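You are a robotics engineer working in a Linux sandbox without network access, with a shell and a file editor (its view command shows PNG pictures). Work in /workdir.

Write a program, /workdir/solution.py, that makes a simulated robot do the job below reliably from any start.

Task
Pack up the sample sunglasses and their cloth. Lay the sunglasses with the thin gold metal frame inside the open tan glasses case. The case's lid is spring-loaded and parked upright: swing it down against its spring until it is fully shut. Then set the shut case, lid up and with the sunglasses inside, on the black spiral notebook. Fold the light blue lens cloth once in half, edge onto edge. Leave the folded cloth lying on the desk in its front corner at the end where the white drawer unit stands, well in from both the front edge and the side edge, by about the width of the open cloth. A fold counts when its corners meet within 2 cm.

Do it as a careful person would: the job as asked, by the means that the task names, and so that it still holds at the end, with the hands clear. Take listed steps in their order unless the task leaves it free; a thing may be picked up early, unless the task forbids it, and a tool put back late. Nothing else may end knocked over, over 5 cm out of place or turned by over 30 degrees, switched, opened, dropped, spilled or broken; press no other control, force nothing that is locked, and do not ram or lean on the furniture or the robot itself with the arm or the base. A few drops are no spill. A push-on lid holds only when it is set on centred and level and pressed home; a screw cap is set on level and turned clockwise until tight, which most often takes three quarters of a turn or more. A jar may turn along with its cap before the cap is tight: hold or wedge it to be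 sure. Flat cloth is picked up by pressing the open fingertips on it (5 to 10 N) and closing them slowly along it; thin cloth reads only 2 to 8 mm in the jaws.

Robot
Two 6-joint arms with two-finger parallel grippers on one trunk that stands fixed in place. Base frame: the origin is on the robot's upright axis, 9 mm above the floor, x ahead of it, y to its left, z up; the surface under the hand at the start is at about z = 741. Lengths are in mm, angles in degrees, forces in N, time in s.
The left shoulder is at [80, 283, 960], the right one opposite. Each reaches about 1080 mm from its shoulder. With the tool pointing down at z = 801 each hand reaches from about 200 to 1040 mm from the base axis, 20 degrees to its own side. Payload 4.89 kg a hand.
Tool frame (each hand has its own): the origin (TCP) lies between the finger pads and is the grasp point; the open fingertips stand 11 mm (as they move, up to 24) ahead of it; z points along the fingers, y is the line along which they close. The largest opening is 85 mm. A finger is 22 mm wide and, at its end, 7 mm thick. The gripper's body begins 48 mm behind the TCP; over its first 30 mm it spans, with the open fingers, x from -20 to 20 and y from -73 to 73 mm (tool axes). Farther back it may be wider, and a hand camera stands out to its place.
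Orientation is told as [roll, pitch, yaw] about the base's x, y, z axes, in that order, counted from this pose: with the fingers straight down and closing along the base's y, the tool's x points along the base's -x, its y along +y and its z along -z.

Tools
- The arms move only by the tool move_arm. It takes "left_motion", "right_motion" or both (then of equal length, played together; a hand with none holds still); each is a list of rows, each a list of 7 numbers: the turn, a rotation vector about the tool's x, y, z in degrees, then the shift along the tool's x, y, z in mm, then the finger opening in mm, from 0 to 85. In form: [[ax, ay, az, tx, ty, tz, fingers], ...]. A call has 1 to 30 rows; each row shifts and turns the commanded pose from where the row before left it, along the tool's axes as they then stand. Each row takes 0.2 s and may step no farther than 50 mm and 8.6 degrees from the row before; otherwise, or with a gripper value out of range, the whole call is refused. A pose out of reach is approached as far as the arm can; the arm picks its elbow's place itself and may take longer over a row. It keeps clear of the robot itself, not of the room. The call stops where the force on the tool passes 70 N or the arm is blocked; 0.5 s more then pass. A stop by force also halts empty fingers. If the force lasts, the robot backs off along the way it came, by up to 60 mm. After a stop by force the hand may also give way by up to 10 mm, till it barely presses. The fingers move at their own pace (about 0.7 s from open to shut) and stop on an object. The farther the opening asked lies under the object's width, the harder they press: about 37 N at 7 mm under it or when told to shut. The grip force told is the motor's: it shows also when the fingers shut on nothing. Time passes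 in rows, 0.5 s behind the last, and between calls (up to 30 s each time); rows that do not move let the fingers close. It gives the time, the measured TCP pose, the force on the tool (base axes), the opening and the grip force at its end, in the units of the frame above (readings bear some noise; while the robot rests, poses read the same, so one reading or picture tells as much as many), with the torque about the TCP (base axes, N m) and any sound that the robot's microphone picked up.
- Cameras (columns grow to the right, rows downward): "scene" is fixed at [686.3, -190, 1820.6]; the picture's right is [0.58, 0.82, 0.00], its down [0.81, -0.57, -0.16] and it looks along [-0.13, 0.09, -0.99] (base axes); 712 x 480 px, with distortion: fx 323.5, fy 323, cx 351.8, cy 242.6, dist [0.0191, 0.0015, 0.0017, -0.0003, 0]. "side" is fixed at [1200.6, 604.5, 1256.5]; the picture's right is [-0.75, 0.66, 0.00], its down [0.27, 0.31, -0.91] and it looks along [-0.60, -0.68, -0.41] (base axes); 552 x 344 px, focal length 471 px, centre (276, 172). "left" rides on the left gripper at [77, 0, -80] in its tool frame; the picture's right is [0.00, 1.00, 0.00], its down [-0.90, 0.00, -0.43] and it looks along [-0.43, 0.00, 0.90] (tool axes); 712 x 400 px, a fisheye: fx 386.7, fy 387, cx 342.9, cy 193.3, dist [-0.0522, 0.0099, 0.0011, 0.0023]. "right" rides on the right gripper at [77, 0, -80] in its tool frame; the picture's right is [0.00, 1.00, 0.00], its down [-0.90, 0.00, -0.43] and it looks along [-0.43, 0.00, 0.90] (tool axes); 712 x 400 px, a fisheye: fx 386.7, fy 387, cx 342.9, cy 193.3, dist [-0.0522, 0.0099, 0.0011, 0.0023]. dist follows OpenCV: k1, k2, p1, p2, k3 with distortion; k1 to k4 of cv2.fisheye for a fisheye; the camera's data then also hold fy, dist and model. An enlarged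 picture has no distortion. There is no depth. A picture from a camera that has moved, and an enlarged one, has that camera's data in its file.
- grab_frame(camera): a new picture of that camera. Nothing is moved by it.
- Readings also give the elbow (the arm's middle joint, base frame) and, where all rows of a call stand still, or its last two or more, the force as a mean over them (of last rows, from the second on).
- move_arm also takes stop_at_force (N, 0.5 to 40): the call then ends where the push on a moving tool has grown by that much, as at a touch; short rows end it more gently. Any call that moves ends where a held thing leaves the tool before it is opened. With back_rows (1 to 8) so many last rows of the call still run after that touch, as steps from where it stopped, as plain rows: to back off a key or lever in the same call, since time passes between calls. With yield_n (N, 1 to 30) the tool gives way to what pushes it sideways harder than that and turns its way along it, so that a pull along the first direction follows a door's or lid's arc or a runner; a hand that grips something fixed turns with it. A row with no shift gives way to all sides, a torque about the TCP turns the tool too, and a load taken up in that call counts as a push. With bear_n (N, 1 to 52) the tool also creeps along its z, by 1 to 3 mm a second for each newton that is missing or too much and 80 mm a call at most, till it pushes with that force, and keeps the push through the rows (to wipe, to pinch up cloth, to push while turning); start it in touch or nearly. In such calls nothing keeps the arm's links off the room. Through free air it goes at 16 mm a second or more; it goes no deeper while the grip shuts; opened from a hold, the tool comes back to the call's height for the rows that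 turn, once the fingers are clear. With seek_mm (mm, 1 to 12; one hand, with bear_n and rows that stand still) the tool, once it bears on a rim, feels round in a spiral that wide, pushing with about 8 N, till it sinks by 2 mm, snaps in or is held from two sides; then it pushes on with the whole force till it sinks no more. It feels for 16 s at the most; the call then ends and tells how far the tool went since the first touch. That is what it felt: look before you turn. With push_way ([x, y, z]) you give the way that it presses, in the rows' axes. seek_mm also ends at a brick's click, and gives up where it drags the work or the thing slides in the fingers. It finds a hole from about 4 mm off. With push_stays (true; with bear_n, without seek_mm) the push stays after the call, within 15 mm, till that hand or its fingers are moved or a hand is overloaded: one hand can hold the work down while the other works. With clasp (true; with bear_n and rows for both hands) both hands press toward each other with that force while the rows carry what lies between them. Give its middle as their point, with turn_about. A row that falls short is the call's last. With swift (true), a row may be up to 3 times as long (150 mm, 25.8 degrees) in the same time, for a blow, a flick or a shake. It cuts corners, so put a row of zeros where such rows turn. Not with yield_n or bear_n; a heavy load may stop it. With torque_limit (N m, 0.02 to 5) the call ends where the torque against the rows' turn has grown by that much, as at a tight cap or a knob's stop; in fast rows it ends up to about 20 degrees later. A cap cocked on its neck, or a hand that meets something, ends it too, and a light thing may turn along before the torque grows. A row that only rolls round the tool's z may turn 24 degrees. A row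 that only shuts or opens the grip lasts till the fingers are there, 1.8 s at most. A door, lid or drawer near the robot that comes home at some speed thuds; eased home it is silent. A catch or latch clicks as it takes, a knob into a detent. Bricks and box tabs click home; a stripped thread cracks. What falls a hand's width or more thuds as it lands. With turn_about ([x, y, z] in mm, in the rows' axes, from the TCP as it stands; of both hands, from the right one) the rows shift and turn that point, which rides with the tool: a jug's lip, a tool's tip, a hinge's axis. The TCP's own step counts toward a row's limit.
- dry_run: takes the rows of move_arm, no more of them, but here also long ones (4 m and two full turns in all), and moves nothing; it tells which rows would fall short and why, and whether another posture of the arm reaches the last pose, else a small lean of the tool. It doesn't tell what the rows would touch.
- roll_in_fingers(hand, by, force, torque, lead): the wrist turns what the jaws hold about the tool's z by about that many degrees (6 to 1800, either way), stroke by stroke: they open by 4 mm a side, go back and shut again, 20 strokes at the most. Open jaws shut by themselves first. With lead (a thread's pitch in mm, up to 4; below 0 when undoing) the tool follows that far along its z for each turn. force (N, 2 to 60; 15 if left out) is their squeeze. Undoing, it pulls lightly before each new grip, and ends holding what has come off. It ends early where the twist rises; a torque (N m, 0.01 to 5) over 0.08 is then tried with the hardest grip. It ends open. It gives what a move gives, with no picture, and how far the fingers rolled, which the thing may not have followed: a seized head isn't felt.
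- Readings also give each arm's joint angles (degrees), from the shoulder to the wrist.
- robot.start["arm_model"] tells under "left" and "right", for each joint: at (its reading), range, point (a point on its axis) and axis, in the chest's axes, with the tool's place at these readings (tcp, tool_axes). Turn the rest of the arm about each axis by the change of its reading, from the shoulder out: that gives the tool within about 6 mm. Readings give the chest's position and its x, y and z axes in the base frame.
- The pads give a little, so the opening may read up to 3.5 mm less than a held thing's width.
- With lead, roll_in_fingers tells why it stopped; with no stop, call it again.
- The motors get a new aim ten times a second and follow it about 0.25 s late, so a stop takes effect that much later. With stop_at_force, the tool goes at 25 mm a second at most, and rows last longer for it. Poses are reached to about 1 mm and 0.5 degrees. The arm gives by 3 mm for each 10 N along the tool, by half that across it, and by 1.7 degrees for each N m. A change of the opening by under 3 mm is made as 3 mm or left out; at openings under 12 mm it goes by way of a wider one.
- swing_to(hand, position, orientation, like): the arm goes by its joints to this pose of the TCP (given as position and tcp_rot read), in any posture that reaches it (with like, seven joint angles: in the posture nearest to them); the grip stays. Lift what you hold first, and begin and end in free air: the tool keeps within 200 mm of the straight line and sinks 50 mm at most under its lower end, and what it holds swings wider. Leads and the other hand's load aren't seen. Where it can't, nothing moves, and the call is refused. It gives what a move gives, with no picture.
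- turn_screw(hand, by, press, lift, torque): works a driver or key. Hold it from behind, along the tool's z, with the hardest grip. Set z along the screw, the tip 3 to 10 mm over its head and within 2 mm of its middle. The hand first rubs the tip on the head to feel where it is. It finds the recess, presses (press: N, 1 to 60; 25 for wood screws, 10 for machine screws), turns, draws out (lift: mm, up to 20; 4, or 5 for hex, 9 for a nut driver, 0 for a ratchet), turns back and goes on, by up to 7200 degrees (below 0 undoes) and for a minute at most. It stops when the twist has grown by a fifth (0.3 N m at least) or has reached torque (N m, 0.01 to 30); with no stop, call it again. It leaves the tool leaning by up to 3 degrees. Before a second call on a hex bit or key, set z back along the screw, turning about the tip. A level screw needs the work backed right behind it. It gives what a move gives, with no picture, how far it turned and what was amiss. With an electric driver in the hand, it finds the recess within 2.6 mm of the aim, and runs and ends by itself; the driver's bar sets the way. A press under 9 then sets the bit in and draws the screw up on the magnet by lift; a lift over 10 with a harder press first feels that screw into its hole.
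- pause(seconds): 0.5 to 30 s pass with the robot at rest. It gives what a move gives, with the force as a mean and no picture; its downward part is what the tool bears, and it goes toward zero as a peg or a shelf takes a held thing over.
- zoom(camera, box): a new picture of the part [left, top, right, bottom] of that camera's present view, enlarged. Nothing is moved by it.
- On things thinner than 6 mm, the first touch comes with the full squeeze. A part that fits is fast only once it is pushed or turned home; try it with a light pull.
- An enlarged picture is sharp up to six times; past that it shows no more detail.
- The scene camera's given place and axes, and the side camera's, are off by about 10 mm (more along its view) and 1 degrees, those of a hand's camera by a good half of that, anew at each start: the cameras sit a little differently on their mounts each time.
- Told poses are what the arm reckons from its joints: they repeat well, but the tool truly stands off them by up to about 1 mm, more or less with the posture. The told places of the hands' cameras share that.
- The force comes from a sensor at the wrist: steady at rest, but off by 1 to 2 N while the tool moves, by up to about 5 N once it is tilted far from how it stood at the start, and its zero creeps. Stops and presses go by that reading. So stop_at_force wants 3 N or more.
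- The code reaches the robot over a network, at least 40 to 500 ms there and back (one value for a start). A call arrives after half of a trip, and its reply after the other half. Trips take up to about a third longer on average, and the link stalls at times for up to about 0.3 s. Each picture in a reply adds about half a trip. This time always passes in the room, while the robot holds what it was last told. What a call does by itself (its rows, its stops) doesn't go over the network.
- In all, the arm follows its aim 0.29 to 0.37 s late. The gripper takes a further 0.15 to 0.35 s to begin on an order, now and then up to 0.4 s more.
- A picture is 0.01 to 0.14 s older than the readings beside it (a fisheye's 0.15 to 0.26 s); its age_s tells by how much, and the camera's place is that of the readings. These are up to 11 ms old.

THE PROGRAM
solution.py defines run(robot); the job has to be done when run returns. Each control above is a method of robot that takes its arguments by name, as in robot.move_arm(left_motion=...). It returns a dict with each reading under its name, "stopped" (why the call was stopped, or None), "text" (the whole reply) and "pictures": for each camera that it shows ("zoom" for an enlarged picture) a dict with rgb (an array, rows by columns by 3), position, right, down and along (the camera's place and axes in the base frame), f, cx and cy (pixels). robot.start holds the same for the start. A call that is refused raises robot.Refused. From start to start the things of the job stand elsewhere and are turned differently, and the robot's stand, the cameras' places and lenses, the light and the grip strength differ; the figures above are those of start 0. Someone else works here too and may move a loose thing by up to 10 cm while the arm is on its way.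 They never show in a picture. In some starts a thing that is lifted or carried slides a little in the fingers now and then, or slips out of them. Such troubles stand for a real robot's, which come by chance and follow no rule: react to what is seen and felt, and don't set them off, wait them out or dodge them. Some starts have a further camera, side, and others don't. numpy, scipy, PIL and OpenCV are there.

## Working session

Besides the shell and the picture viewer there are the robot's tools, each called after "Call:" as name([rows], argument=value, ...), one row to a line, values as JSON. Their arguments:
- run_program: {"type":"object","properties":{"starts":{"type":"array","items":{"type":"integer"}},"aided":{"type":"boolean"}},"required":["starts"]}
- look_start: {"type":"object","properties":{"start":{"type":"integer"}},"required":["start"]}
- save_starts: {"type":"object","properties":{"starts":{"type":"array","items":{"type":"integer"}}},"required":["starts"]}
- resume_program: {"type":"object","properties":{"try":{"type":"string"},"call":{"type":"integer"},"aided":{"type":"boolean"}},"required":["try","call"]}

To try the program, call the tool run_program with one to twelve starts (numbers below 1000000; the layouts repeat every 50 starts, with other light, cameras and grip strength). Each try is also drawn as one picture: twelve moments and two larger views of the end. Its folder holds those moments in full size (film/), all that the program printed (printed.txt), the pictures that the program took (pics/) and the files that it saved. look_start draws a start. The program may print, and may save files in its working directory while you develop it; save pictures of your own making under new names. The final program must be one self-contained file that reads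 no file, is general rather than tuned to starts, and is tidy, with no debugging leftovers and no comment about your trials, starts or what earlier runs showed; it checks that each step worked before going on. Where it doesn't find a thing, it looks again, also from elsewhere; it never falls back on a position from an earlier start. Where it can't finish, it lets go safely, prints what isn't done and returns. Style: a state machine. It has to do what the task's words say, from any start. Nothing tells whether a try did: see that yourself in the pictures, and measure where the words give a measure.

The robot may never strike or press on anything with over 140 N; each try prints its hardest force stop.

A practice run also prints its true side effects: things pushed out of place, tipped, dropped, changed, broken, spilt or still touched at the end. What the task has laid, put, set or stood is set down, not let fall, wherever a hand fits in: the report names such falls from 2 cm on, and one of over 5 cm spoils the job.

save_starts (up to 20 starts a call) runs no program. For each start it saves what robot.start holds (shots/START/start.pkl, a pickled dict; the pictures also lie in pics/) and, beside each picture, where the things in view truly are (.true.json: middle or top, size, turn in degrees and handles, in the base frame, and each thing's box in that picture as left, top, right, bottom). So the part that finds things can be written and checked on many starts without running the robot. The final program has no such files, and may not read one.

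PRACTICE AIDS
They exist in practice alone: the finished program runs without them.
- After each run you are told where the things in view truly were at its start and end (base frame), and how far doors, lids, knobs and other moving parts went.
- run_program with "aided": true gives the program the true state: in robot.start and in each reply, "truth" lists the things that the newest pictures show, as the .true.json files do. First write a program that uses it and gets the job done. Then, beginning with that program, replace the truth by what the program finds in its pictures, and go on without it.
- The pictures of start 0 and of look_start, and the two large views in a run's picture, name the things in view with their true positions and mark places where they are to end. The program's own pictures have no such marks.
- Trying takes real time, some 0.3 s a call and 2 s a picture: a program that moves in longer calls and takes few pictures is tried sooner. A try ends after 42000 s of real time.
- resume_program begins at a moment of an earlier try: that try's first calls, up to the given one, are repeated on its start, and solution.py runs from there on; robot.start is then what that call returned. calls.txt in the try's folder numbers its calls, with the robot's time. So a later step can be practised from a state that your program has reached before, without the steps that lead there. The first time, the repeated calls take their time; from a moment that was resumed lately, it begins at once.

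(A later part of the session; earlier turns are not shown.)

```bash
cd /workdir && cat src/40_planning.py src/30_motion.py
```

```text
GLASSES_BODY = np.vstack([rounded_box(141, 36, 10, z, 15) for z in (0, 23)])
GLASSES_OPENING, NUDGE_OPENING = 54, 60
CASE_BODY = np.vstack([rounded_box(172, 82, 10, z, 15) for z in (0, 46)])
CASE_FLOOR, CASE_RIM, CASE_GRIPPED_AT, CASE_TOP, NOTEBOOK_TOP = 3, 22, 24.5, 44, 13
CASE_WALLS, CASE_OPENING = rounded_box(164, 74, 12, CASE_RIM, 3), np.array([80, 35])
PINCH_OPENING, PINCH_DEPTH, FOLD_SPAN = 25, 18, 116
FINGERTIPS = UP * tip_ahead(PINCH_OPENING)

Scene = namedtuple("Scene", "case lid notebook")
Hold = namedtuple("Hold", "yaw roll pitch lens away")


def hand_body(opening):
    """Points over the outside of the gripper and its camera, in the tool frame."""
    tip, half = tip_ahead(opening), opening / 2
    sections = [(tip, 11, half + 7), (tip - 19, 11, half + 11), (tip - 38, 14, half + 22), (-35, 18, half + 28),
                (-55, 20, half + 33), (-78, 20, min(half + 38, 73)), (-100, 40, 60), (-130, 45, 45)]
    fingers = [(sx * x, sy * y, z) for z, x, y in sections for sx in (-1, 1)
               for sy in ((-1, 1) if z > -48 else (-1, -0.6, -0.2, 0.2, 0.6, 1))]
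    return np.array(fingers + list(itertools.product((50, 78, 105), (-22, 0, 22), (-72, -105))))


def lowest_tip(pose, opening):
    return min(from_tool(pose, finger_hull(opening, side)[0])[:, 2].min() for side in (-1, 1))


def box_gap(points, low, high):
    outside = np.maximum(np.subtract(low, points), np.subtract(points, high))
    return (np.linalg.norm(np.maximum(outside, 0), axis=1) + np.minimum(outside.max(1), 0)).min()


def lid_gap(points, scene):
    shut = (local_to(scene.case, points) - HINGE) @ lid_axes(scene.lid) + HINGE
    return box_gap(shut, (-84, -39, CASE_RIM), (84, 39, CASE_TOP))


def low_gap(points, scene):
    return min(box_gap(local_to(scene.case, points), (-84, -39, -30), (84, 39, CASE_RIM)),
               box_gap(local_to(scene.notebook, points), (-105, -78, -30), (105, 78, NOTEBOOK_TOP)))


def approach(pose, height):
    """The way down to a pose: upright at first, then along the fingers."""
    near = backed(pose, 40)
    return [shifted(near, UP * (height - 40)), near, pose]


def glasses_grasp(glasses, hold):
    """The pose that takes the sunglasses across one lens, with the fingertips just off their support."""
    yaw = hold.yaw + wrap(glasses.yaw - hold.yaw, 180)
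    pose = pose_with(glasses.centre + UP * 16 + heading(yaw) * 29 * hold.lens, (hold.roll, hold.pitch, yaw), (0, 0, 12))
    clearance = 0.7 if not glasses.score else 2.5 if hold.roll or hold.pitch else 5
    return backed(pose, glasses.centre[2] + clearance - lowest_tip(pose, 35))


def laying_pose(grasp, glasses, hold, case):
    """The pose that puts the held sunglasses on the case's floor, with the hand leaning away from the lid."""
    yaw = wrap(case.yaw + (180 if hold.away < 0 else 0) - wrap(glasses.yaw - grasp[5], 180))
    angles = (hold.away * np.clip(hold.away * hold.roll, 10, 13), hold.pitch, yaw)
    return pose_with(case.centre + UP * (CASE_FLOOR + 16), angles, into_tool(grasp, glasses.centre + UP * 16))


def above_walls(pose, case):
    """The pose, drawn back so far that the jaws pass over the walls of the case."""
    walls = into_tool(pose, placed(CASE_WALLS, case))
    return backed(pose, max([0] + [tip_ahead(2 * abs(y) - 14) + 1 - z for x, y, z in walls
                                   if abs(x) < 14 and abs(y) < GLASSES_OPENING / 2 + 7]))


def glasses_holds(glasses, scene, tried_ends):
    """The ways to hold the sunglasses: the roomiest and most upright first, an end already tried later."""
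    body, costs = hand_body(GLASSES_OPENING), {}
    yaws = wrap(glasses.yaw), wrap(glasses.yaw + 180)
    for yaw, lean, pitch, lens, away in itertools.product(yaws, (0, 10, 16, 22), (0, -12, 12), (-1, 1), (-1, 1)):
        hold = Hold(yaw, lean * away, pitch, lens, away)
        grasp = glasses_grasp(glasses, hold)
        swept = np.vstack([from_tool(pose, body) for pose in approach(grasp, 70) + [backed(grasp, 20)]])
        cramped = max(0, 14 - lid_gap(swept, scene)) + max(0, 3 - low_gap(swept, scene)) / 2
        cramped += max(0, 80 - apart(glasses.centre + heading(yaw) * 29 * lens, scene.case.centre)) / 5
        wound = max(abs(yaw), abs(laying_pose(grasp, glasses, hold, scene.case)[5]))
        repeats = sum(end @ heading(yaw) * lens > 0 for end in tried_ends)
        costs[hold] = cramped + 8 * repeats + (lean / 8) ** 2 + (pitch / 8) ** 2 + 0.7 * lens + (wound / 105) ** 4
    return sorted(costs, key=costs.get)


def carrying_ways(start, end, load, scene):
    """Ways between two poses, the shortest first, that keep the load low and rise only to pass the lid."""
    body = np.vstack([hand_body(35), load])
    middle = load.mean(0)
    ends = [np.append(from_tool(pose, middle), pose[3:]) for pose in (start, end)]
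    turned = np.append(ends[0][:3], end[3:])
    fronts = [shifted(ends[1], turn(UP * scene.case.yaw) @ [aside, -60, 0]) for aside in (0, -170, 170)]
    farther = [shifted(stop, (70, 0, 0)) for stop in (ends[0], turned)]
    detours = [first + last for first in ([], [turned], farther) for last in [[]] + [[front] for front in fronts]]
    ways = []
    for detour in detours:
        stops = [ends[0], *detour, ends[1]]
        poses = [start] + [pose_with(stop[:3], stop[3:], middle)
                           for a, b in zip(stops, stops[1:]) for stop in between(a, b, 15, 6)]
        rises = [next(rise for rise in itertools.count(0, 10) if lid_gap(from_tool(pose, body) + UP * rise, scene) > 3)
                 for pose in poses]
        rises = maximum_filter1d([rise and rise + 10 for rise in rises], 5)
        way = [shifted(pose, UP * rise) for pose, rise in zip(poses, rises)] + [end]
        ways.append((len(poses) + rises.sum() / 25, len(ways), way))
    return [way for _, _, way in sorted(ways)]


def overhang(frame, case):
    """How far a frame reaches out of the case's opening; where, and which way, in the case's frame."""
    points = local_to(case, frame.points)
    sides = np.array([(1, 0, 0), (-1, 0, 0), (0, -1, 0)])
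    beyond = points @ sides.T - CASE_OPENING[[0, 0, 1]]
    side = beyond.max(0).argmax()
    return beyond.max(), points[beyond[:, side] > beyond.max() - 4].mean(0) + 2 * sides[side], sides[side]


def facing_lid(case):
    """The hand's yaw that sets both fingers in a row along the case."""
    yaw = wrap(case.yaw + 90)
    return yaw if abs(yaw) < 130 else wrap(yaw, 180)


def nudging_way(frame, case, lean):
    """The way on which the pad of the lower finger of a leaning hand lifts an overhanging frame inwards."""
    beyond, point, outwards = overhang(frame, case)
    yaw = facing_lid(case) if outwards[0] else wrap(case.yaw, 180)
    finger = np.sign(outwards @ heading(yaw + 90 - case.yaw))
    edge = np.array([point[0], min(point[1], 18), CASE_RIM]) - beyond * outwards
    stops = [(beyond + 14, 45), (beyond + 14, -3), (7, -3), (0, 9), (-12, 13), (-7, 45)]
    return [pose_with(placed(edge + out * outwards + up * UP, case), (-lean * finger, 0, yaw),
                      (0, finger * NUDGE_OPENING / 2, tip_ahead(NUDGE_OPENING))) for out, up in stops]


def lid_contact(case, angle):
    """The point on the lid's top edge that the fingertips bear on, with the lid at this angle."""
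    crest = np.array([0, -70, 13]) @ lid_axes(angle).T + HINGE + UP * 8
    return placed(crest, case)


def case_grasp(case, angles):
    yaw = angles[2] + wrap(case.yaw - angles[2], 180)
    return pose_with(case.centre + UP * CASE_GRIPPED_AT, (*angles[:2], yaw))


def folding_ways(cloth, place, lifted):
    """For a pinched edge: the way that draws the cloth out flat, and the arc that then folds it over near a place."""
    start = local_to(cloth, place)[0] - 0.67 * CLOTH_SIZE

    def pose(x, z, roll=0):
        return pose_with(placed(np.array([x, 0, z]), cloth), (roll, 0, cloth.yaw + 90), FINGERTIPS)

    spreading = [pose(cloth.size[0] / 2 - 40, 100), pose(cloth.size[0] / 2 - 80, 185), pose(start + 175, 150), pose(start + 40, 6)]
    folding = [pose(start + FOLD_SPAN * (1 - np.cos(angle)) / 2, 1 + 55 * np.sin(angle) + 3.8 * angle, min(45, 17.2 * angle))
               for angle in np.linspace(0.2, np.pi, 22)]
    return spreading * int(lifted) + [pose(start, 6)], folding
class Stuck(Exception):
    """The job cannot go on."""


class Hand:
    """One arm with its gripper and camera."""

    def __init__(self, robot, name):
        self.robot, self.name = robot, name
        self.mount = np.zeros(6)
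        self.heard_click = False
        self.read(robot.start)
        self.asked = min(85.0, self.opening)

    def read(self, reply, yaw=0.0):
        self.pose = np.array([*reply[f"{self.name}_position"], *reply[f"{self.name}_tcp_rot"]], float)
        self.pose[5] = yaw + wrap(self.pose[5] - yaw)
        self.opening = reply[f"{self.name}_opening"]
        self.squeeze = reply[f"{self.name}_finger_force"]

    def steps(self, way, step, swing=7):
        poses = [self.pose]
        for pose in way:
            poses += between(poses[-1], pose, step, swing)
        return poses

    def rows(self, poses):
        return [[*map(float, Rotation.from_matrix(tool_axes(a[3:]).T @ tool_axes(b[3:])).as_rotvec(degrees=True)),
                 *map(float, into_tool(a, b[:3])), self.asked] for a, b in zip(poses, poses[1:])]

    def send(self, rows, yaw, **options):
        reply = self.robot.move_arm(**{f"{self.name}_motion": rows}, **options)
        self.read(reply, yaw)
        self.heard_click |= "click" in reply["text"]
        return not reply["stopped"]

    def reaches(self, *way):
        """Whether the arm can take all these poses."""
        lead = self.steps(way[:1], 500, 60)
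        picks = np.linspace(0, len(way) - 1, min(len(way), 22)).round().astype(int)
        reply = self.robot.dry_run(**{f"{self.name}_motion": self.rows(lead + [way[pick] for pick in picks[1:]])})
        return "fall short" not in reply["text"]

    def move(self, *way, step=40, opening=None, rest=0, **options):
        """Goes through these poses; False if something stopped it."""
        self.asked = self.asked if opening is None else float(opening)
        poses = self.steps(way, step) + [way[-1]] * rest
        legs = (poses[first:first + 31] for first in range(0, len(poses) - 1, 30))
        return all(self.send(self.rows(leg), (leg[0][5] + leg[-1][5]) / 2, **options) for leg in legs)

    def feel(self, *way, force=3, step=2):
        """Creeps through these poses; True if it touched something on the way."""
        return not self.move(*way, step=step, stop_at_force=force)

    def grip(self, *openings, **options):
        self.asked = float(openings[-1])
        rows = [[0.0] * 6 + [float(opening)] for opening in openings + openings[-1:] * 3]
        self.send(rows, self.pose[5], **options)

    def is_at(self, pose):
        return np.linalg.norm(self.pose[:3] - pose[:3]) < 4 and np.abs(self.pose[3:] - pose[3:]).max() < 3

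    def holds(self, width):
        return self.squeeze > 5 and width[0] < self.opening < width[1]

    def look(self):
        picture = self.robot.grab_frame(camera=self.name)["pictures"][self.name]
        return View(picture, self.pose, self.opening, self.mount)
```

```bash
cd /workdir && cat src/50_job.py
```

```text
GLASSES_WIDTH, CASE_WIDTH, CLOTH_THICKNESS = (10, 46), (71, 82), 0.6
LID_OPENING, LATCHED_TOP = 40, 42
CLOTH_INSET = 1.22 * CLOTH_SIZE
STEPS = {"glasses": "lay the sunglasses in the case", "lid": "shut the lid", "case": "set the case on the notebook",
         "cloth": "fold the cloth and leave it in the desk's corner"}
LOOKOUTS = {"left": [(410, 340), (410, 90), (410, 590), (620, 340), (620, 90), (620, 590)],
            "right": [(420, -190), (420, -400), (620, -190), (420, 20)]}


def unmoved(now, before, tolerance):
    return now is not None and apart(now.centre, before.centre) < tolerance and abs(wrap(now.yaw - before.yaw, 180)) < 12


def find_open_case(view, near, reach):
    return find(view, OPEN_CASE, near, reach)


class Job:
    """The state machine. Each state is a method that does or checks one step and returns the next state."""

    VISITS = 14

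    def __init__(self, robot):
        self.left, self.right = Hand(robot, "left"), Hand(robot, "right")
        self.desk = 750.0
        self.desk_felt = False
        self.surveys = {}
        self.glasses = self.case = self.lid = self.notebook = self.cloth = self.cloth_place = None
        self.frame = self.hold = self.grasp = None
        self.tried_ends = []
        self.cloth_handled = False
        self.nudges = self.missed_pinches = 0
        self.done = set()

    def run(self):
        state, visits = self.survey, Counter()
        while state:
            visits[state] += 1
            if visits[state] > self.VISITS:
                raise Stuck(f"no progress at '{state.__name__}'")
            state = state()

    # Moving about and looking

    def on_desk(self, point):
        return np.array([point[0], point[1], self.desk])

    def scene(self):
        return Scene(self.case, self.lid, self.notebook)

    def travel(self, hand, goal, opening=85):
        """Goes to a pose by a way above everything on the desk."""
        start, end = (at_height(pose, max(pose[2], self.desk + 150)) for pose in (hand.pose, goal))
        risen = hand.is_at(start) or hand.move(start, step=25)
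        if not (risen and hand.move(end, goal, opening=opening, rest=1)):
            raise Stuck(f"the {hand.name} arm is blocked")
        if not hand.is_at(goal):
            hand.move(goal, rest=1)

    def view_of(self, hand, point, distance=300, yaw=0, slant=0):
        self.travel(hand, eye_pose(point, distance, yaw, slant))
        return hand.look()

    def park(self, hand):
        side = 1 if hand is self.left else -1
        self.travel(hand, np.array([480, 400 * side, self.desk + 300, 0, 0, 0]))

    def locate(self, hand, name, last, finder):
        """Looks for a thing where it last was, then all over the desk; gives it and a view from straight above."""
        places = [(self.on_desk(last.centre), 320)] if last else []
        for place, distance in places + [(self.on_desk(place), 440) for place in LOOKOUTS[hand.name]]:
            view = self.view_of(hand, place, distance)
            spot = finder(view, place, 0.7 * distance)
            if spot and (distance > 320 or apart(spot.centre, place) > 40):
                place = self.on_desk(spot.centre)
                view = self.view_of(hand, place, 320)
                spot = finder(view, place, 150)
            if spot:
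                return spot, view
        raise Stuck(f"no picture shows the {name}")

    def note_desk_height(self, z):
        """Takes over a height felt by touch, and corrects the cameras by it."""
        self.desk, self.desk_felt = z, True
        for hand in (self.left, self.right):
            hand.mount = calibrate(self.surveys[hand], LOOKOUTS[hand.name][0], z, 0.01)[0]
        self.case, self.notebook, self.glasses = (spot._replace(centre=self.on_desk(spot.centre))
                                                  for spot in (self.case, self.notebook, self.glasses))

    # States: getting to know the desk

    def survey(self):
        """Finds how the hand cameras sit, how high the desk is, and roughly where the things are."""
        heights = []
        for hand in (self.right, self.left):
            middle = self.on_desk(LOOKOUTS[hand.name][0])
            views = self.surveys.setdefault(hand, [])
            aim = middle + [60 + 10 * len(views), 0, 0]
            views += [self.view_of(hand, aim, 340, 70, 27), self.view_of(hand, aim, 320, -70, 17),
                      self.view_of(hand, middle, 520)]
            mount, height, agreeing = calibrate(views, middle, self.desk, 12)
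            if agreeing < 50:
                return self.survey
            hand.mount = mount
            heights.append(height)
            if hand is self.right:
                self.park(hand)
        self.desk = float(np.mean(heights))
        overview = self.left.look()
        self.glasses, self.case, self.notebook = (find(overview, shape, self.on_desk(middle), 450)
                                                  for shape in (GLASSES, OPEN_CASE, NOTEBOOK))
        self.notebook = self.notebook or self.locate(self.left, NOTEBOOK.name, None, self.find_notebook)[0]
        return self.check_open_case

    # States: the sunglasses

    def check_open_case(self):
        """Looks into the case: are the sunglasses lying wholly inside?"""
        self.case, view = self.locate(self.left, OPEN_CASE.name, self.case, find_open_case)
        self.lid, proof = lid_angle(view, lining_tone(view), self.case)
        if proof < 0.3:
            self.case = None
            return self.check_open_case
        self.done.discard("glasses")
        self.frame = find_gold_frame(view, self.case.centre, 60) if self.hold else None
        if self.frame is None or (np.abs(local_to(self.case, self.frame.centre)[:2]) > (60, 32)).any():
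            return self.take_glasses
        beyond = (np.abs(local_to(self.case, self.frame.points)[:, :2]) - CASE_OPENING).max()
        if beyond < min(self.nudges - 3.5, 1.5):
            self.done.add("glasses")
            return self.shut_lid
        self.nudges += 1
        if abs(wrap(self.frame.yaw - self.case.yaw, 180)) > 30 or self.nudges % 5 == 0:
            return self.take_glasses
        return self.nudge_glasses if overhang(self.frame, self.case)[0] > 3 else self.centre_glasses

    def centre_glasses(self):
        """Rests the fingertips on the sunglasses and draws them clear of the walls, where the lid would pinch them."""
        hand = self.left
        offset = self.case.centre - self.frame.centre
        point = placed(np.minimum(local_to(self.case, self.frame.centre), (60, 15, 0)), self.case)
        touch = pose_with(point + UP * 12, (0, 0, facing_lid(self.case)), UP * tip_ahead(NUDGE_OPENING))
        self.travel(hand, shifted(touch, UP * 50), NUDGE_OPENING)
        if hand.feel(touch):
            goal = hand.pose + [*offset, 0, 0, wrap(self.case.yaw - self.frame.yaw, 180)]
            hand.move(hand.pose, hand.pose, goal, step=2, bear_n=2)
        return self.check_open_case

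    def nudge_glasses(self):
        """Eases the part of the sunglasses that rests on the rim into the case."""
        hand = self.left
        ways = (nudging_way(self.frame, self.case, lean) for lean in (35, 24))
        way = next((way for way in ways if hand.reaches(*way)), None)
        if way is None:
            return self.take_glasses
        self.travel(hand, way[0], NUDGE_OPENING)
        hand.feel(*way[1:], force=4, step=3)
        return self.check_open_case

    def find_glasses(self, view, near, reach):
        """The sunglasses by their lenses; near where they left the fingers, also by their frame alone."""
        spot = find(view, GLASSES, near, reach)
        if spot is None and self.hold:
            frame = find_gold_frame(view, self.on_desk(self.glasses.centre), 100)
            return frame and Spot(frame.centre, frame.yaw, 0)
        return spot

    def carrying_way(self, start, laying, grasp):
        load = into_tool(grasp, placed(GLASSES_BODY, self.glasses))
        ways = carrying_ways(start, backed(laying, 36), load, self.scene())
        return next((way for way in ways if self.left.reaches(*way)), None)

    def choose_hold(self):
        for hold in glasses_holds(self.glasses, self.scene(), self.tried_ends):
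            grasp = glasses_grasp(self.glasses, hold)
            laying = laying_pose(grasp, self.glasses, hold, self.case)
            if (self.left.reaches(*approach(backed(grasp, -8), 125)) and self.left.reaches(*approach(laying, 125))
                    and self.carrying_way(shifted(grasp, UP * 36), laying, grasp)):
                return hold
        raise Stuck("the sunglasses are out of reach")

    def take_glasses(self):
        hand = self.left
        self.glasses, _ = self.locate(hand, GLASSES.name, self.glasses, self.find_glasses)
        self.hold = self.choose_hold()
        for stage in (0, 1):
            above = approach(glasses_grasp(self.glasses, self.hold), 125)[stage]
            if stage == 0:
                self.travel(hand, above, GLASSES_OPENING)
            elif hand.feel(at_height(above, hand.pose[2]), above, above, force=6, step=10):
                return self.check_open_case
            if self.glasses.score:
                seen = find(hand.look(), GLASSES, self.glasses.centre, 40)
                if not unmoved(seen, self.glasses, 15):
                    return self.check_open_case
                self.glasses = seen
        grasp = glasses_grasp(self.glasses, self.hold)
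        hand.move(backed(grasp, 40), step=10)
        self.tried_ends.append(heading(grasp[5]) * self.hold.lens)
        touched = hand.feel(above_walls(backed(grasp, -12), self.case))
        tip = lowest_tip(hand.pose, GLASSES_OPENING) - self.desk
        if tip > CASE_RIM + 8:
            hand.move(backed(grasp, 40), step=10)
            return self.check_open_case
        if touched and not self.desk_felt and abs(tip) < 6:
            self.note_desk_height(self.desk + tip)
            grasp, tip = glasses_grasp(self.glasses, self.hold), 0
        hand.move(above_walls(backed(grasp, tip if touched else 0), self.case), step=5)
        hand.grip(42, 42, 32)
        while hand.squeeze < 5 and hand.asked > GLASSES_WIDTH[0] + 4:
            hand.grip(hand.asked - 4)
        self.grasp = hand.pose
        if hand.holds(GLASSES_WIDTH):
            hand.move(shifted(self.grasp, UP * 36), step=8, rest=1)
        if not hand.holds(GLASSES_WIDTH):
            return self.free_left_hand
        self.tried_ends = []
        return self.lay_glasses

    def free_left_hand(self):
        """Opens the fingers a little and draws them back from the sunglasses."""
        hand = self.left
        self.glasses = self.glasses._replace(centre=from_tool(hand.pose, into_tool(self.grasp, self.glasses.centre)))
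        hand.grip(min(hand.opening + 10, 85))
        hand.move(backed(hand.pose, 35), step=6)
        hand.move(backed(hand.pose, 50), step=20)
        return self.check_open_case

    def lay_glasses(self):
        """Carries the sunglasses over the case, checks both there, and lowers them to its floor."""
        hand = self.left
        way = self.carrying_way(hand.pose, laying_pose(self.grasp, self.glasses, self.hold, self.case), self.grasp)
        if way is None:
            hand.feel(at_height(hand.pose, self.desk))
            return self.free_left_hand
        hand.move(*way, rest=1)
        if not hand.holds(GLASSES_WIDTH):
            return self.free_left_hand
        view = hand.look()
        view.hide(from_tool(hand.pose, into_tool(self.grasp, placed(GLASSES_BODY, self.glasses))))
        case = self.track_case(view)
        if case is None:
            return self.find_case_again
        self.case = case
        laying = laying_pose(self.grasp, self.glasses, self.hold, self.case)
        hand.move(backed(laying, 32), step=10)
        hand.feel(backed(laying, -8))
        return self.free_left_hand

    def track_case(self, view):
        return track(view, *map(np.vstack, zip(edges_of(OPEN_CASE), lid_edges(self.lid))), self.case)

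    def find_case_again(self):
        """Looks for the case with the sunglasses in the hand."""
        hand = self.left
        load = into_tool(self.grasp, placed(GLASSES_BODY, self.glasses))
        for aside in (170, -170):
            place = self.case.centre + heading(hand.pose[5] + 90) * aside
            self.travel(hand, eye_pose(place, 290, hand.pose[5]), opening=None)
            view = hand.look()
            view.hide(from_tool(hand.pose, load))
            case = find(view, OPEN_CASE, self.case.centre, 160)
            if case and case.score > 0.62:
                self.case = case
                return self.lay_glasses
        raise Stuck("no picture shows the open case")

    # States: the case

    def shut_lid(self):
        """Bears lightly on the lid's top edge, so that the case stays put, and draws it over until it falls shut."""
        hand = self.left

        def on_lid(angle):
            return pose_with(lid_contact(self.case, angle), (0, 0, facing_lid(self.case)), UP * tip_ahead(LID_OPENING))

        self.travel(hand, shifted(on_lid(self.lid), UP * 30), LID_OPENING)
        case = self.track_case(hand.look())
        if case is None:
            return self.check_open_case
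        self.case = case
        hand.move(shifted(on_lid(self.lid), UP * 14), step=10)
        if not hand.feel(shifted(on_lid(self.lid), -UP * 8)):
            return self.check_open_case
        hand.heard_click = False
        offset = UP * (hand.pose - on_lid(self.lid))[2]
        arc = [shifted(on_lid(angle), offset) for angle in [self.lid] * 2 + list(np.linspace(self.lid, 40, 26))]
        hand.move(*arc, bear_n=5)
        rest_of_way = [at_height(pose, min(pose[2], hand.pose[2])) for pose in map(on_lid, (32, 24, 16))]
        touched = hand.feel(*rest_of_way, at_height(on_lid(16), on_lid(0)[2] - 9), force=8, step=3)
        return self.press_lid_home if touched else self.check_open_case

    def press_lid_home(self):
        """Presses on the lowered lid, harder each time, until its catch has taken."""
        hand = self.left
        for force in (0, 16, 24, 32):
            if force:
                hand.move(hand.pose, rest=8, bear_n=force)
            hand.move(shifted(hand.pose, UP * (8 + force / 2)), step=4)
            hand.feel(shifted(hand.pose, -UP * 40))
            gap = lowest_tip(hand.pose, LID_OPENING) - self.desk - LATCHED_TOP
            if gap > 9:
                break
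            if hand.heard_click or (self.desk_felt and gap < 1):
                self.done.add("lid")
                return self.check_shut_case
        raise Stuck("the lid does not go home")

    def find_shut_case(self, view, near, reach):
        """The shut case, on the desk or on the notebook."""
        spots = [find(view, SHUT_CASE, near + UP * raised, reach) for raised in (0, NOTEBOOK_TOP)]
        fitting = [spot for spot, raised in zip(spots, (False, True))
                   if spot and (np.abs(local_to(self.notebook, spot.centre)[:2]) < (105, 78)).all() == raised]
        return max(fitting, key=lambda spot: spot.score, default=None)

    def find_notebook(self, view, near, reach):
        """The notebook, also with the shut case on it."""
        case = find(view, SHUT_CASE, near + UP * NOTEBOOK_TOP, reach)
        if case:
            view.hide(placed(CASE_BODY, case))
        return find(view, NOTEBOOK, near, reach)

    def check_shut_case(self):
        """Looks at the notebook and the shut case: does the one stand wholly on the other?"""
        self.notebook, _ = self.locate(self.left, NOTEBOOK.name, self.notebook, self.find_notebook)
        self.case, _ = self.locate(self.left, SHUT_CASE.name, self.case, self.find_shut_case)
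        foot = local_to(self.notebook, placed(SHUT_CASE.outlines[0], self.case))
        if (np.abs(foot[:, :2]) < (110, 82)).all():
            self.done.add("case")
            self.park(self.left)
            return None if "cloth" in self.done else self.find_corner
        self.done.discard("case")
        return self.take_case

    def take_case(self):
        hand = self.left
        yaw = wrap(self.case.yaw, 180)
        leans = [(roll, pitch, yaw) for roll in (0, 6, -6) for pitch in (0, 12, 24, -12)]
        angles = next((lean for lean in leans if hand.reaches(*approach(case_grasp(self.case, lean), 130))), None)
        if angles is None:
            raise Stuck("the case is out of reach")
        self.travel(self.right, eye_pose(self.notebook.centre, 500, 90, 42))
        self.travel(hand, backed(case_grasp(self.case, angles), 140))
        for height in (55, 40):
            seen = find(hand.look(), SHUT_CASE, self.case.centre, 30)
            if not unmoved(seen, self.case, 15):
                return self.check_shut_case
            self.case = seen
            hand.move(backed(case_grasp(self.case, angles), height), step=20, rest=1)
        self.grasp = case_grasp(self.case, angles)
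        if hand.feel(self.grasp, force=5, step=3) and not hand.is_at(self.grasp):
            return self.check_shut_case
        hand.grip(81, 68)
        if hand.holds(CASE_WIDTH):
            hand.move(at_height(hand.pose, self.desk + CASE_GRIPPED_AT + NOTEBOOK_TOP + 17), step=8, rest=1)
        return self.set_case if hand.holds(CASE_WIDTH) else self.release_case

    def set_case(self):
        """Carries the case over the notebook, has the other hand's camera confirm that, and lowers it."""
        hand = self.left
        for _ in range(3):
            over = self.notebook.centre + UP * (CASE_GRIPPED_AT + NOTEBOOK_TOP + 17)
            yaws = sorted((wrap(self.notebook.yaw), wrap(self.notebook.yaw + 180)), key=lambda yaw: abs(yaw - 15))
            goals = [pose_with(over, (0, self.grasp[4], yaw)) for yaw in yaws]
            hand.move(next((goal for goal in goals if hand.reaches(goal)), goals[0]), step=20, rest=1)
            if not hand.holds(CASE_WIDTH):
                return self.release_case
            view = self.right.look()
            view.hide(from_tool(hand.pose, into_tool(self.grasp, placed(CASE_BODY, self.case))))
            view.hide(from_tool(hand.pose, hand_body(hand.opening)))
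            notebook = find(view, NOTEBOOK._replace(enough=0.35), self.notebook.centre, 130)
            if notebook is None or unmoved(notebook, self.notebook, 20):
                break
            self.notebook = notebook
        hand.feel(shifted(hand.pose, -UP * 36), force=6)
        return self.release_case

    def release_case(self):
        hand = self.left
        self.case = self.case._replace(centre=hand.pose[:3])
        hand.grip(85)
        hand.move(backed(hand.pose, 45), step=8)
        return self.check_shut_case
```

```bash
cd /workdir && cat src/10_geometry.py src/20_finding.py
```

```text
import itertools
from collections import Counter, namedtuple

import cv2
import numpy as np
from scipy.ndimage import maximum_filter1d
from scipy.optimize import least_squares
from scipy.spatial.transform import Rotation

UP = np.array([0.0, 0.0, 1.0])
TOOL_DOWN = np.diag([-1.0, 1.0, -1.0])
CAMERA_AT = np.array([77.0, 0.0, -80.0])
CAMERA_AIM = np.array([-0.292, 0.0, 0.956])


def wrap(angle, period=360.0):
    return (angle + period / 2) % period - period / 2


def apart(first, second):
    return np.linalg.norm(first[:2] - second[:2])


def heading(yaw):
    return np.array([np.cos(np.radians(yaw)), np.sin(np.radians(yaw)), 0.0])


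def turn(vector):
    return Rotation.from_rotvec(vector, degrees=True).as_matrix()


# A pose is [x, y, z, roll, pitch, yaw] of a TCP; its yaw is not wrapped, so it tells how the wrist is wound.

def tool_axes(angles):
    return Rotation.from_euler("xyz", angles, degrees=True).as_matrix() @ TOOL_DOWN


def pose_with(point, angles, in_tool=(0, 0, 0)):
    """The pose that brings a point of the tool to a point of the room."""
    return np.array([*(point - tool_axes(angles) @ in_tool), *angles], float)


def shifted(pose, by):
    return pose + [*by, 0, 0, 0]


def backed(pose, distance):
    return shifted(pose, -distance * tool_axes(pose[3:])[:, 2])


def at_height(pose, z):
    return shifted(pose, UP * (z - pose[2]))


def from_tool(pose, points):
    return points @ tool_axes(pose[3:]).T + pose[:3]


def into_tool(pose, points):
    return (points - pose[:3]) @ tool_axes(pose[3:])


def between(start, end, step, swing):
    """Poses along a straight move, no more than step mm and swing degrees apart."""
    change = end - start
    count = max(1, np.ceil(np.linalg.norm(change[:3]) / step), np.ceil(np.linalg.norm(change[3:]) / swing))
    return list(np.linspace(start, end, int(count) + 1)[1:])


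def eye_pose(point, distance, yaw=0.0, slant=0.0):
    """The pose from which a hand's camera has a point in the free middle of its picture."""
    return pose_with(point, (0, 17 - slant, yaw), CAMERA_AT + distance * CAMERA_AIM)


def tip_ahead(opening):
    """How far the fingertips stand ahead of the TCP at this opening."""
    return float(np.interp(opening, [0, 20, 40, 55, 70, 85], [23.1, 23.4, 21.6, 19.0, 15.4, 10.2]))


def finger_hull(opening, side, margin=0.0):
    """Corner points of one finger with its links, in the tool frame."""
    tip, inner = tip_ahead(opening) + margin, opening / 2 - margin
    sections = [(tip, 11, inner, opening / 2 + 7), (tip - 38, 11, inner, opening / 2 + 14)]
    links = [(tip - 40, 14, inner, opening / 2 + 24), (-55, 20, inner - 8, opening / 2 + 35), (-90, 20, 0, 73)]
    return [np.array([[sx * (x + margin), side * y, z] for z, x, y0, y1 in part for sx in (-1, 1)
                      for y in (y0, y1 + margin)]) for part in (sections, links)]


class View:
    """A picture from a hand camera, with the camera's place corrected for how it sits on its mount."""

    def __init__(self, picture, pose, opening, mount):
        self.picture, self.pose = picture, pose
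        self.rgb = np.asarray(picture["rgb"], np.float32)
        self.soft = cv2.GaussianBlur(self.rgb, (0, 0), 1.0)
        self.focal = np.array([picture["f"], picture.get("fy", picture["f"])])
        self.centre = np.array([picture["cx"], picture["cy"]])
        self.angles = np.linspace(0, 1.5, 300)
        k = picture["dist"]
        self.radii = self.angles * np.polyval([k[3], k[2], k[1], k[0], 1], self.angles ** 2)
        self.remount(mount)
        self.clear = np.ones(self.rgb.shape[:2], np.float32)
        for side in (-1, 1):
            for part in finger_hull(opening, side, 3 if mount.any() else 9):
                self.hide(from_tool(pose, part))

    def hide(self, body):
        """Leaves out the part of the picture that a body covers."""
        self.clear = cv2.fillConvexPoly(self.clear.copy(), cv2.convexHull(self.project(body).astype(np.int32)), 0)

    def remount(self, mount):
        told = np.column_stack([self.picture[name] for name in ("right", "down", "along")])
        tool = tool_axes(self.pose[3:])
        self.position = self.picture["position"] + tool @ mount[:3]
        self.axes = turn(tool @ mount[3:]) @ told

    def project(self, points):
        local = (points - self.position) @ self.axes
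        across = np.hypot(local[..., 0], local[..., 1]) + 1e-9
        radius = np.interp(np.arctan2(across, local[..., 2]), self.angles, self.radii)
        return self.centre + self.focal * local[..., :2] * (radius / across)[..., None]

    def onto(self, pixels, z):
        """Where the rays through these pixels meet the level z."""
        flat = (pixels - self.centre) / self.focal
        radius = np.linalg.norm(flat, axis=-1, keepdims=True) + 1e-9
        angle = np.interp(radius, self.radii, self.angles)
        rays = np.concatenate([flat / radius * np.sin(angle), np.cos(angle)], -1) @ self.axes.T
        return self.position + rays * (z - self.position[2]) / np.minimum(rays[..., 2:], -1e-3)

    def sample(self, image, points):
        """The image's values at a 2-D array of points, and which of these are in sight."""
        pixels = self.project(points).astype(np.float32)
        values = cv2.remap(image, pixels, None, cv2.INTER_LINEAR, borderMode=cv2.BORDER_REPLICATE)
        return values, cv2.remap(self.clear, pixels, None, cv2.INTER_LINEAR) > 0.99


def level_grid(centre, z, half, cell):
    """Points of a level square; along a row x grows, down a column y."""
    steps = np.arange(-round(half / cell), round(half / cell) + 1) * cell
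    x, y = np.meshgrid(centre[0] + steps, centre[1] + steps)
    return np.dstack([x, y, np.full(x.shape, z, float)])


def grain_matches(first, second, centre, z, reach):
    """Pixels of two views that show the same spots of the desk top."""
    grid, half = level_grid(centre, z, 330, 1.0), 20
    plans, usable = [], []
    for view in (first, second):
        plan, seen = view.sample(np.log(view.rgb[..., :2].sum(-1) + 30), grid)
        grain = cv2.GaussianBlur(plan, (0, 0), 1.3) - cv2.GaussianBlur(plan, (0, 0), 6)
        plans.append(np.tanh(grain / 0.06))
        usable.append(cv2.erode(seen.astype(np.uint8), np.ones((2 * half + 13,) * 2), borderValue=0))
    both = usable[0] & usable[1]
    edge = half + reach
    both[:edge], both[-edge - 1:], both[:, :edge], both[:, -edge - 1:] = 0, 0, 0, 0
    corners = cv2.goodFeaturesToTrack(plans[0], 400, 0.005, 14, mask=both, blockSize=15)
    here, there = [], []
    for column, row in [] if corners is None else corners[:, 0].astype(int):
        patch = plans[0][row - half:row + half + 1, column - half:column + half + 1]
        area = plans[1][row - edge:row + edge + 1, column - edge:column + edge + 1]
        likeness = cv2.matchTemplate(area, patch, cv2.TM_CCOEFF_NORMED)
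        _, best, _, (u, v) = cv2.minMaxLoc(likeness)
        if best > 0.6 and 0 < u < 2 * reach and 0 < v < 2 * reach:
            shift = [at - reach + (c - a) / (2 * (2 * best - a - c) + 1e-9)
                     for at, (a, _, c) in ((u, likeness[v, u - 1:u + 2]), (v, likeness[v - 1:v + 2, u]))]
            here.append(grid[row, column])
            there.append(grid[row, column] + [*shift, 0])
    return first.project(np.reshape(here, (-1, 3))), second.project(np.reshape(there, (-1, 3)))


def calibrate(views, centre, z, z_doubt):
    """The camera's mount error and the desk's height that make these views of the desk agree.

    Also tells on how many spots they agree."""
    guess = np.array([0, 0, 0, 0, 0, 0, z], float)
    doubt = np.array([4, 4, 5, 0.5, 0.5, 0.5, z_doubt])
    state, agreeing = guess.copy(), 0

    def gaps(trial):
        for view in views:
            view.remount(trial[:6])
        return np.concatenate([(a.onto(p, trial[6]) - b.onto(q, trial[6]))[:, :2] for a, b, p, q in pairs])

    for reach, scales in ((36, (6, 2, 0.8)), (8, (1.0, 0.4))):
        pairs = [(a, b, *grain_matches(a, b, centre, state[6], reach)) for a, b in itertools.combinations(views, 2)]
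        for scale in scales:
            state = least_squares(lambda trial: np.append(gaps(trial), 0.5 * scale * (trial - guess) / doubt),
                                  state, loss="cauchy", f_scale=scale, x_scale=doubt).x
        agreeing = int((np.linalg.norm(gaps(state), axis=1) < 1.0).sum())
    return state[:6], state[6], agreeing
Spot = namedtuple("Spot", "centre yaw score")
Patch = namedtuple("Patch", "centre yaw size points")
Shape = namedtuple("Shape", "name tone outlines level band period contrast covered enough judge")


def ramp(value, none, full):
    return np.clip((value - none) / (full - none), 0, 1)


def placed(points, spot):
    return points @ turn(UP * spot.yaw).T + spot.centre


def local_to(spot, points):
    return (points - spot.centre) @ turn(UP * spot.yaw)


def resampled(corners, spacing):
    """Evenly spaced points along a closed outline."""
    ring = np.vstack([corners, corners[:1]]).astype(float)
    run = np.append(0, np.cumsum(np.linalg.norm(np.diff(ring, axis=0), axis=1)))
    stops = np.linspace(0, run[-1], int(run[-1] / spacing), endpoint=False)
    return np.column_stack([np.interp(stops, run, column) for column in ring.T])


def rounded_box(length, width, radius, z, spacing=6):
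    signs = ((1, 1), (-1, 1), (-1, -1), (1, -1))
    return resampled([np.array([sx * (length / 2 - radius), sy * (width / 2 - radius), z])
                      + radius * heading(90 * quarter + angle)
                      for quarter, (sx, sy) in enumerate(signs) for angle in range(0, 91, 15)], spacing)


def outward(outline):
    """Outward normals of a level, anticlockwise outline."""
    normals = np.cross(np.roll(outline, -1, 0) - np.roll(outline, 1, 0), UP)
    return normals / np.linalg.norm(normals, axis=1, keepdims=True)


def lens_outlines():
    flat = np.array([(9.5, 5), (11, -3), (15, -11), (22, -16), (38, -14.5), (54, -9), (60, -2), (63, 10),
                     (62, 15), (50, 16.5), (30, 15.5), (15, 12)])
    lens = resampled(np.column_stack([flat, 23 - 6 * (flat[:, 0] / 63) ** 2]), 4)
    return [lens, lens[::-1] * [-1, 1, 1]]


def wood_colour(view):
    red, green, blue = cv2.split(view.soft)
    wood = (red > 1.15 * green) & (red > 1.8 * blue) & (red > 70)
    return np.median(view.soft[wood], axis=0) if wood.sum() > 2000 else np.array([165, 100, 50], np.float32)


def shades(view):
    """Brightness and warmth of each pixel, both 1 for the desk's wood."""
    rgb, wood = view.soft, wood_colour(view)
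    return rgb.max(-1) / wood[0], (rgb[..., 0] - rgb[..., 2]) / (wood[0] - wood[2])


def gleam(view):
    """How much yellower than the wood the thin things in a view are."""
    (red, green, blue), wood = cv2.split(view.soft), wood_colour(view)
    hue = (wood[1] - wood[2]) / (wood[0] - wood[2]) + 0.05
    yellow = np.maximum(green - blue - hue * (red - blue), 0) / wood[0]
    return yellow - cv2.morphologyEx(cv2.GaussianBlur(yellow, (0, 0), 2), cv2.MORPH_OPEN, np.ones((19, 19)))


# A tone marks each pixel: 1 if it looks like the thing, -1 if like the thing's surroundings.

def lens_tone(view):
    bright, warm = shades(view)
    light = np.abs(warm) + 0.6 * bright
    wires = cv2.morphologyEx(light, cv2.MORPH_TOPHAT, np.ones((9, 9)))
    return cv2.erode(1 - 2 * ramp(light + wires, 0.45, 0.9), np.ones((3, 3)))


def lining_tone(view):
    bright, warm = shades(view)
    return ramp(bright + warm, 0.55, 0.35) - ramp(warm, 0.15, 0.4)


def notebook_tone(view):
    bright, warm = shades(view)
    grey = ramp(np.abs(warm), 0.4, 0.22) * ramp(bright, 1.0, 0.7) * ramp(bright, 0.18, 0.3)
    return grey - np.maximum(ramp(warm, 0.3, 0.55), ramp(bright, 0.9, 1.2))


def leather_tone(view):
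    bright, warm = shades(view)
    colour = np.log(view.rgb + 40)
    grain = np.linalg.norm(cv2.GaussianBlur(colour, (0, 0), 1.8) - cv2.GaussianBlur(colour, (0, 0), 4), axis=-1)
    smooth = ramp(cv2.GaussianBlur(grain, (0, 0), 1.5), 0.03, 0.008)
    return smooth * (1 + ramp(warm, 0.15, 0.3) * ramp(bright, 0.4, 0.55) * ramp(warm / (bright + 0.01), 1.05, 0.88)) - 1


def wood_tone(view):
    bright, warm = shades(view)
    return 2 * ramp(warm / (bright + 0.05), 0.6, 1.0) - 1


def search(view, tone, shape, near, reach, count):
    """The places and turns, within reach of a point, at which a shape best covers its tone."""
    cell = 3.0
    radius = max(np.linalg.norm(outline[:, :2], axis=1).max() for outline in shape.outlines) + shape.band[1]
    half = int(radius / cell) + 1
    grid = level_grid(near, near[2] + shape.level, reach + half * cell, cell)
    plan, seen = view.sample(tone, grid)

    def filled(yaw, grown):
        mask = np.zeros((2 * half + 1,) * 2, np.float32)
        for outline in shape.outlines:
            points = (outline + (grown - cell / 2) * outward(outline)) @ turn(UP * yaw).T
            cv2.fillPoly(mask, [np.round((points[:, :2] / cell + half) * 16).astype(np.int32)], 1, shift=4)
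        return mask

    yaws, responses = np.arange(0, min(shape.period, 180), 6), []
    for yaw in yaws:
        inside = filled(yaw, shape.band[0])
        around = filled(yaw, shape.band[1]) - inside
        responses.append(cv2.matchTemplate(plan * seen, inside / inside.sum() - around / around.sum(), cv2.TM_CCORR))
    best, turns = np.max(responses, 0), yaws[np.argmax(responses, 0)]
    peaks = np.argwhere((best == cv2.dilate(best, np.ones((7, 7)))) & (best > 0.15))
    peaks = sorted(map(tuple, peaks), key=lambda peak: -best[peak])[:count]
    return [Spot(grid[row + half, column + half] - UP * shape.level, turns[row, column], 0) for row, column in peaks]


def edge_offsets(view, points, normals):
    """For each outline point: how far out the nearest strong edge lies, its contrast, and if it is in sight."""
    pixel = np.clip(np.linalg.norm(points.mean(0) - view.position) / view.focal[0], 0.7, 2.0)
    steps = np.arange(-12, 13) * pixel / 2
    colours, seen = view.sample(view.soft, points[:, None] + steps[:, None] * normals[:, None])
    change = np.linalg.norm(colours[:, 6:] - colours[:, :-6], axis=-1)
    peak = change.argmax(1)
    crisp = (peak > 0) & (peak < change.shape[1] - 1)
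    return steps[3:-3][peak], change.max(1) * crisp, seen.all(1)


def fit_outline(view, points, normals, spot, contrast):
    """Moves an outline onto the edges near it; the score is the share of it that has an edge."""
    moves = np.array(list(itertools.product(range(-3, 4), repeat=2)), float) @ np.eye(2, 3)
    lever = np.degrees(1 / np.linalg.norm(points[:, :2], axis=1).max())
    for step in (2.5, 1.0):
        trials = []
        for yaw in spot.yaw + np.arange(-3, 4) * step * lever:
            sides = [view.sample(view.soft, placed(points + way * (step + 0.5) * normals, spot._replace(yaw=yaw))
                                 + step * moves[:, None]) for way in (-0.8, 0.8)]
            change = np.linalg.norm(sides[0][0] - sides[1][0], axis=-1) * sides[0][1] * sides[1][1]
            merit = np.tanh(change / (2.5 * contrast)).mean(1)
            trials.append(Spot(spot.centre + step * moves[merit.argmax()], yaw, merit.max()))
        spot = max(trials, key=lambda trial: trial.score)
    for _ in range(4):
        spin = turn(UP * spot.yaw)
        offsets, strength, seen = edge_offsets(view, placed(points, spot), normals @ spin.T)
        weight = seen * ramp(strength, contrast / 2, 1.5 * contrast) / (1 + (offsets / 2) ** 2)
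        effect = np.column_stack([normals[:, :2], np.radians(np.cross(points, normals)[:, 2])])
        dx, dy, dyaw = np.linalg.solve(effect.T * weight @ effect + np.eye(3), effect.T * weight @ offsets)
        support = (seen & (strength > contrast) & (np.abs(offsets) < 3)).sum() / max(seen.sum(), 0.75 * len(seen))
        spot = Spot(spot.centre + spin @ [dx, dy, 0], wrap(spot.yaw + dyaw), support)
    return spot


def cover(view, tone, outline):
    """How well the inside of an outline shows the tone."""
    middle = outline.mean(0)
    values, seen = view.sample(tone, middle + np.array([0.25, 0.5, 0.65, 0.8])[:, None, None] * (outline - middle))
    return float(np.mean((values[seen] + 1) / 2)) if seen.any() else 0.0


def find(view, shape, near, reach):
    """Where a thing of this shape stands, within reach of a point on its support; None if it isn't seen."""
    tone = shape.tone(view).astype(np.float32)
    found = []
    for rough in search(view, tone, shape, near, reach, 6):
        for flip in range(0, shape.period, 180):
            spot = fit_outline(view, *edges_of(shape), rough._replace(yaw=rough.yaw + flip), shape.contrast)
            covered = min(cover(view, tone, placed(outline, spot)) for outline in shape.outlines)
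            spot = spot._replace(score=spot.score * ramp(covered, *shape.covered))
            found.append(shape.judge(view, tone, spot) if shape.judge else spot)
    return max((spot for spot in found if spot.score >= shape.enough), key=lambda spot: spot.score, default=None)


def track(view, points, normals, spot):
    """A known thing seen in part from close by; None if it no longer stands where it stood."""
    seen = view.sample(view.clear, placed(points, spot)[None])[1][0]
    if seen.sum() < 20:
        return spot
    spot = fit_outline(view, points[seen], normals[seen], spot, 30)
    return spot if spot.score > 0.65 else None


def edges_of(shape):
    return np.vstack(shape.outlines), np.vstack([outward(outline) for outline in shape.outlines])


def judge_gold_frame(view, tone, spot):
    """Keeps a pair of dark patches only if a light, yellow bridge joins them and a light rim runs round them."""
    points, normals = edges_of(GLASSES)
    rim, _ = view.sample(tone, placed(points + np.arange(4)[:, None, None] * normals, spot))
    bridge = placed(np.array([[(x, y, 23) for x in range(-6, 7, 2)] for y in range(8, 14)]), spot)
    light, _ = view.sample(tone, bridge)
    red, green, blue = view.sample(view.soft, bridge)[0].mean((0, 1))
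    gold = ramp(light.min(0).mean(), 0.3, -0.3) * ramp(green / (red + 1), 0.45, 0.55) * ramp(green - blue, 0, 10)
    return spot._replace(score=spot.score * gold * ramp(np.mean(rim.min(0) < 0.6), 0.5, 0.8))


def lid_axes(angle):
    return turn([-angle, 0, 0])


def lid_edges(angle):
    """The outline of the lid's lining and its normals, in the case's frame."""
    points, normals = edges_of(OPEN_CASE)
    return (points - HINGE) @ lid_axes(angle).T + HINGE, normals @ lid_axes(angle).T


def lid_angle(view, tone, case):
    """How far the lid of this case stands open, and how well the picture bears that out."""
    fits = [(0.0, 0)]
    for angle in range(30, 116, 2):
        sight = local_to(case, view.position) - HINGE
        if sight @ lid_axes(angle)[:, 2] < -0.12 * np.linalg.norm(sight):
            points, normals = lid_edges(angle)
            (inner, outer), seen = view.sample(tone, placed(points + np.array([[[-5]], [[4]]]) * normals, case))
            fits.append((np.mean(ramp(inner, -1, 1) * ramp(inner - outer, 0, 1.5) * seen.all(0)), angle))
    return max(fits)[::-1]


def judge_raised_lid(view, tone, spot):
    """Turns a dark opening so that the hinge is at its +y side, and marks it down if no lid stands there."""
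    sides = [spot, spot._replace(yaw=wrap(spot.yaw + 180))]
    proofs = [lid_angle(view, tone, side)[1] for side in sides]
    return sides[np.argmax(proofs)]._replace(score=spot.score * (0.6 + 0.4 * ramp(max(proofs), 0.3, 0.7)))


HINGE = np.array([0.0, 39.5, 22.0])
GLASSES = Shape("gold sunglasses", lens_tone, lens_outlines(), 21, (-2, 4), 360, 20, (0.2, 0.6), 0.5, judge_gold_frame)
OPEN_CASE = Shape("open case", lining_tone, [rounded_box(162, 72, 11, 22)], 22, (0, 6), 180, 30, (0.3, 0.75), 0.35, judge_raised_lid)
SHUT_CASE = Shape("shut case", leather_tone, [rounded_box(167, 77, 14, 38)], 38, (-5, 5), 180, 7, (0.3, 0.8), 0.65, None)
NOTEBOOK = Shape("notebook", notebook_tone, [rounded_box(210, 152, 3, 12)], 12, (0, 12), 180, 20, (0.2, 0.8), 0.45, None)
CLOTH_SIZE = 150
CLOTH_OUTLINE = rounded_box(CLOTH_SIZE, CLOTH_SIZE, 1, 1)


def find_desk_corner(view, z):
    """The desk's front corner at the drawer unit's end; its x runs along the side edge, its y along the front edge."""
    tone = wood_tone(view).astype(np.float32)
    fits = []
    for yaw in np.arange(-20, 20.1, 0.5):
        grid = placed(level_grid((0, 0), 0, 450, 3), Spot(view.onto(view.centre, z), yaw, 0))
        plan, seen = view.sample(tone, grid)
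        seen[:8] = seen[:, :8] = False
        edges = []
        for wood, known in ((plan, seen), (plan.T, seen.T)):
            rise = sum((np.roll(wood, -gap, 1) - np.roll(wood, gap, 1)) / 4
                       * np.roll(known, -gap, 1) * np.roll(known, gap, 1) for gap in (1, 4))
            stretch = cv2.blur(rise, (1, 35), anchor=(0, 0), borderType=cv2.BORDER_CONSTANT).clip(0)
            edges.append(np.sqrt(stretch * np.roll(stretch, -35, 0)))
        enclosed = np.flip(np.flip((plan > 0.4) & seen).cumsum(0).cumsum(1))
        merit = np.sqrt(edges[0] * edges[1].T) * ramp(enclosed / (enclosed.max() + 1), 0.7, 0.9)
        fits.append(Spot(grid.reshape(-1, 3)[merit.argmax()], yaw, merit.max()))
    corner = max(fits, key=lambda fit: fit.score)
    return corner if corner.score > 0.3 else None


def patch_of(points, z):
    """The rectangle round some level points. Its x points away from the robot, along the short side if there is one."""
    (x, y), sides, yaw = cv2.minAreaRect(points[:, :2].astype(np.float32))
    period = 180 if min(sides) < 0.8 * max(sides) else 90
    patch = Patch(np.array([x, y, z]), wrap(yaw + 90 * np.argmin(sides), period), None, points)
    return patch._replace(size=np.ptp(local_to(patch, points), axis=0)[:2] + 1)


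def find_gold_frame(view, near, reach):
    """The gold sunglasses, however they lie, as the rectangle round their frame with its x along them."""
    grid = level_grid(near, near[2] + 22, reach + 75, 1.0)
    gold, seen = view.sample(gleam(view), grid)
    for least, join in ((0.03, 7), (0.02, 9), (0.045, 7), (0.013, 9), (0.02, 17)):
        wires = cv2.morphologyEx((gold * seen > least).astype(np.uint8), cv2.MORPH_OPEN, np.ones((2, 2)))
        labels = cv2.connectedComponents(cv2.dilate(wires, np.ones((join, join))))[1] * wires
        amounts = np.bincount(labels.ravel(), (gold * wires).ravel())
        for label in sorted(np.flatnonzero(amounts > 10), key=lambda label: -amounts[label]):
            frame = patch_of(grid[labels == label], near[2])
            if 14 < frame.size[0] < 70 and 128 < frame.size[1] < 158:
                return frame._replace(yaw=frame.yaw + 90, size=frame.size[::-1])
    return None


def find_cloth(view, near, reach):
    """The bluest light patch of fitting size on the wood, as the rectangle round it."""
    grid = level_grid(near, near[2] + 1, reach + CLOTH_SIZE / 2, 1.0)
    layers = [np.log((view.soft[..., 2] + 5) / (view.soft[..., 0] + 5)), shades(view)[0], wood_tone(view)]
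    plan, seen = view.sample(np.dstack(layers).astype(np.float32), grid)
    blueness, bright, wood = cv2.split(plan)
    blueness[~seen | (bright < 0.35)] = -9
    seeds = cv2.erode(np.where(bright > 0.55, blueness, -9), np.ones((25, 25)))
    while seeds.max() > 0:
        seed = np.unravel_index(seeds.argmax(), seeds.shape)
        alike = cv2.morphologyEx((blueness > seeds[seed] - 0.2).astype(np.uint8), cv2.MORPH_CLOSE, np.ones((5, 5)))
        _, labels = cv2.connectedComponents(cv2.morphologyEx(alike, cv2.MORPH_OPEN, np.ones((5, 5))))
        patch = labels == labels[seed]
        seeds[patch] = -9
        around = np.abs(cv2.distanceTransform((~patch).astype(np.uint8), cv2.DIST_L2, 3) - 14) < 7
        if 0.2 < patch.sum() / CLOTH_SIZE ** 2 < 1.15 and np.mean(wood[around] > -0.3) > 0.35:
            return patch_of(grid[patch], near[2])
    return None
```

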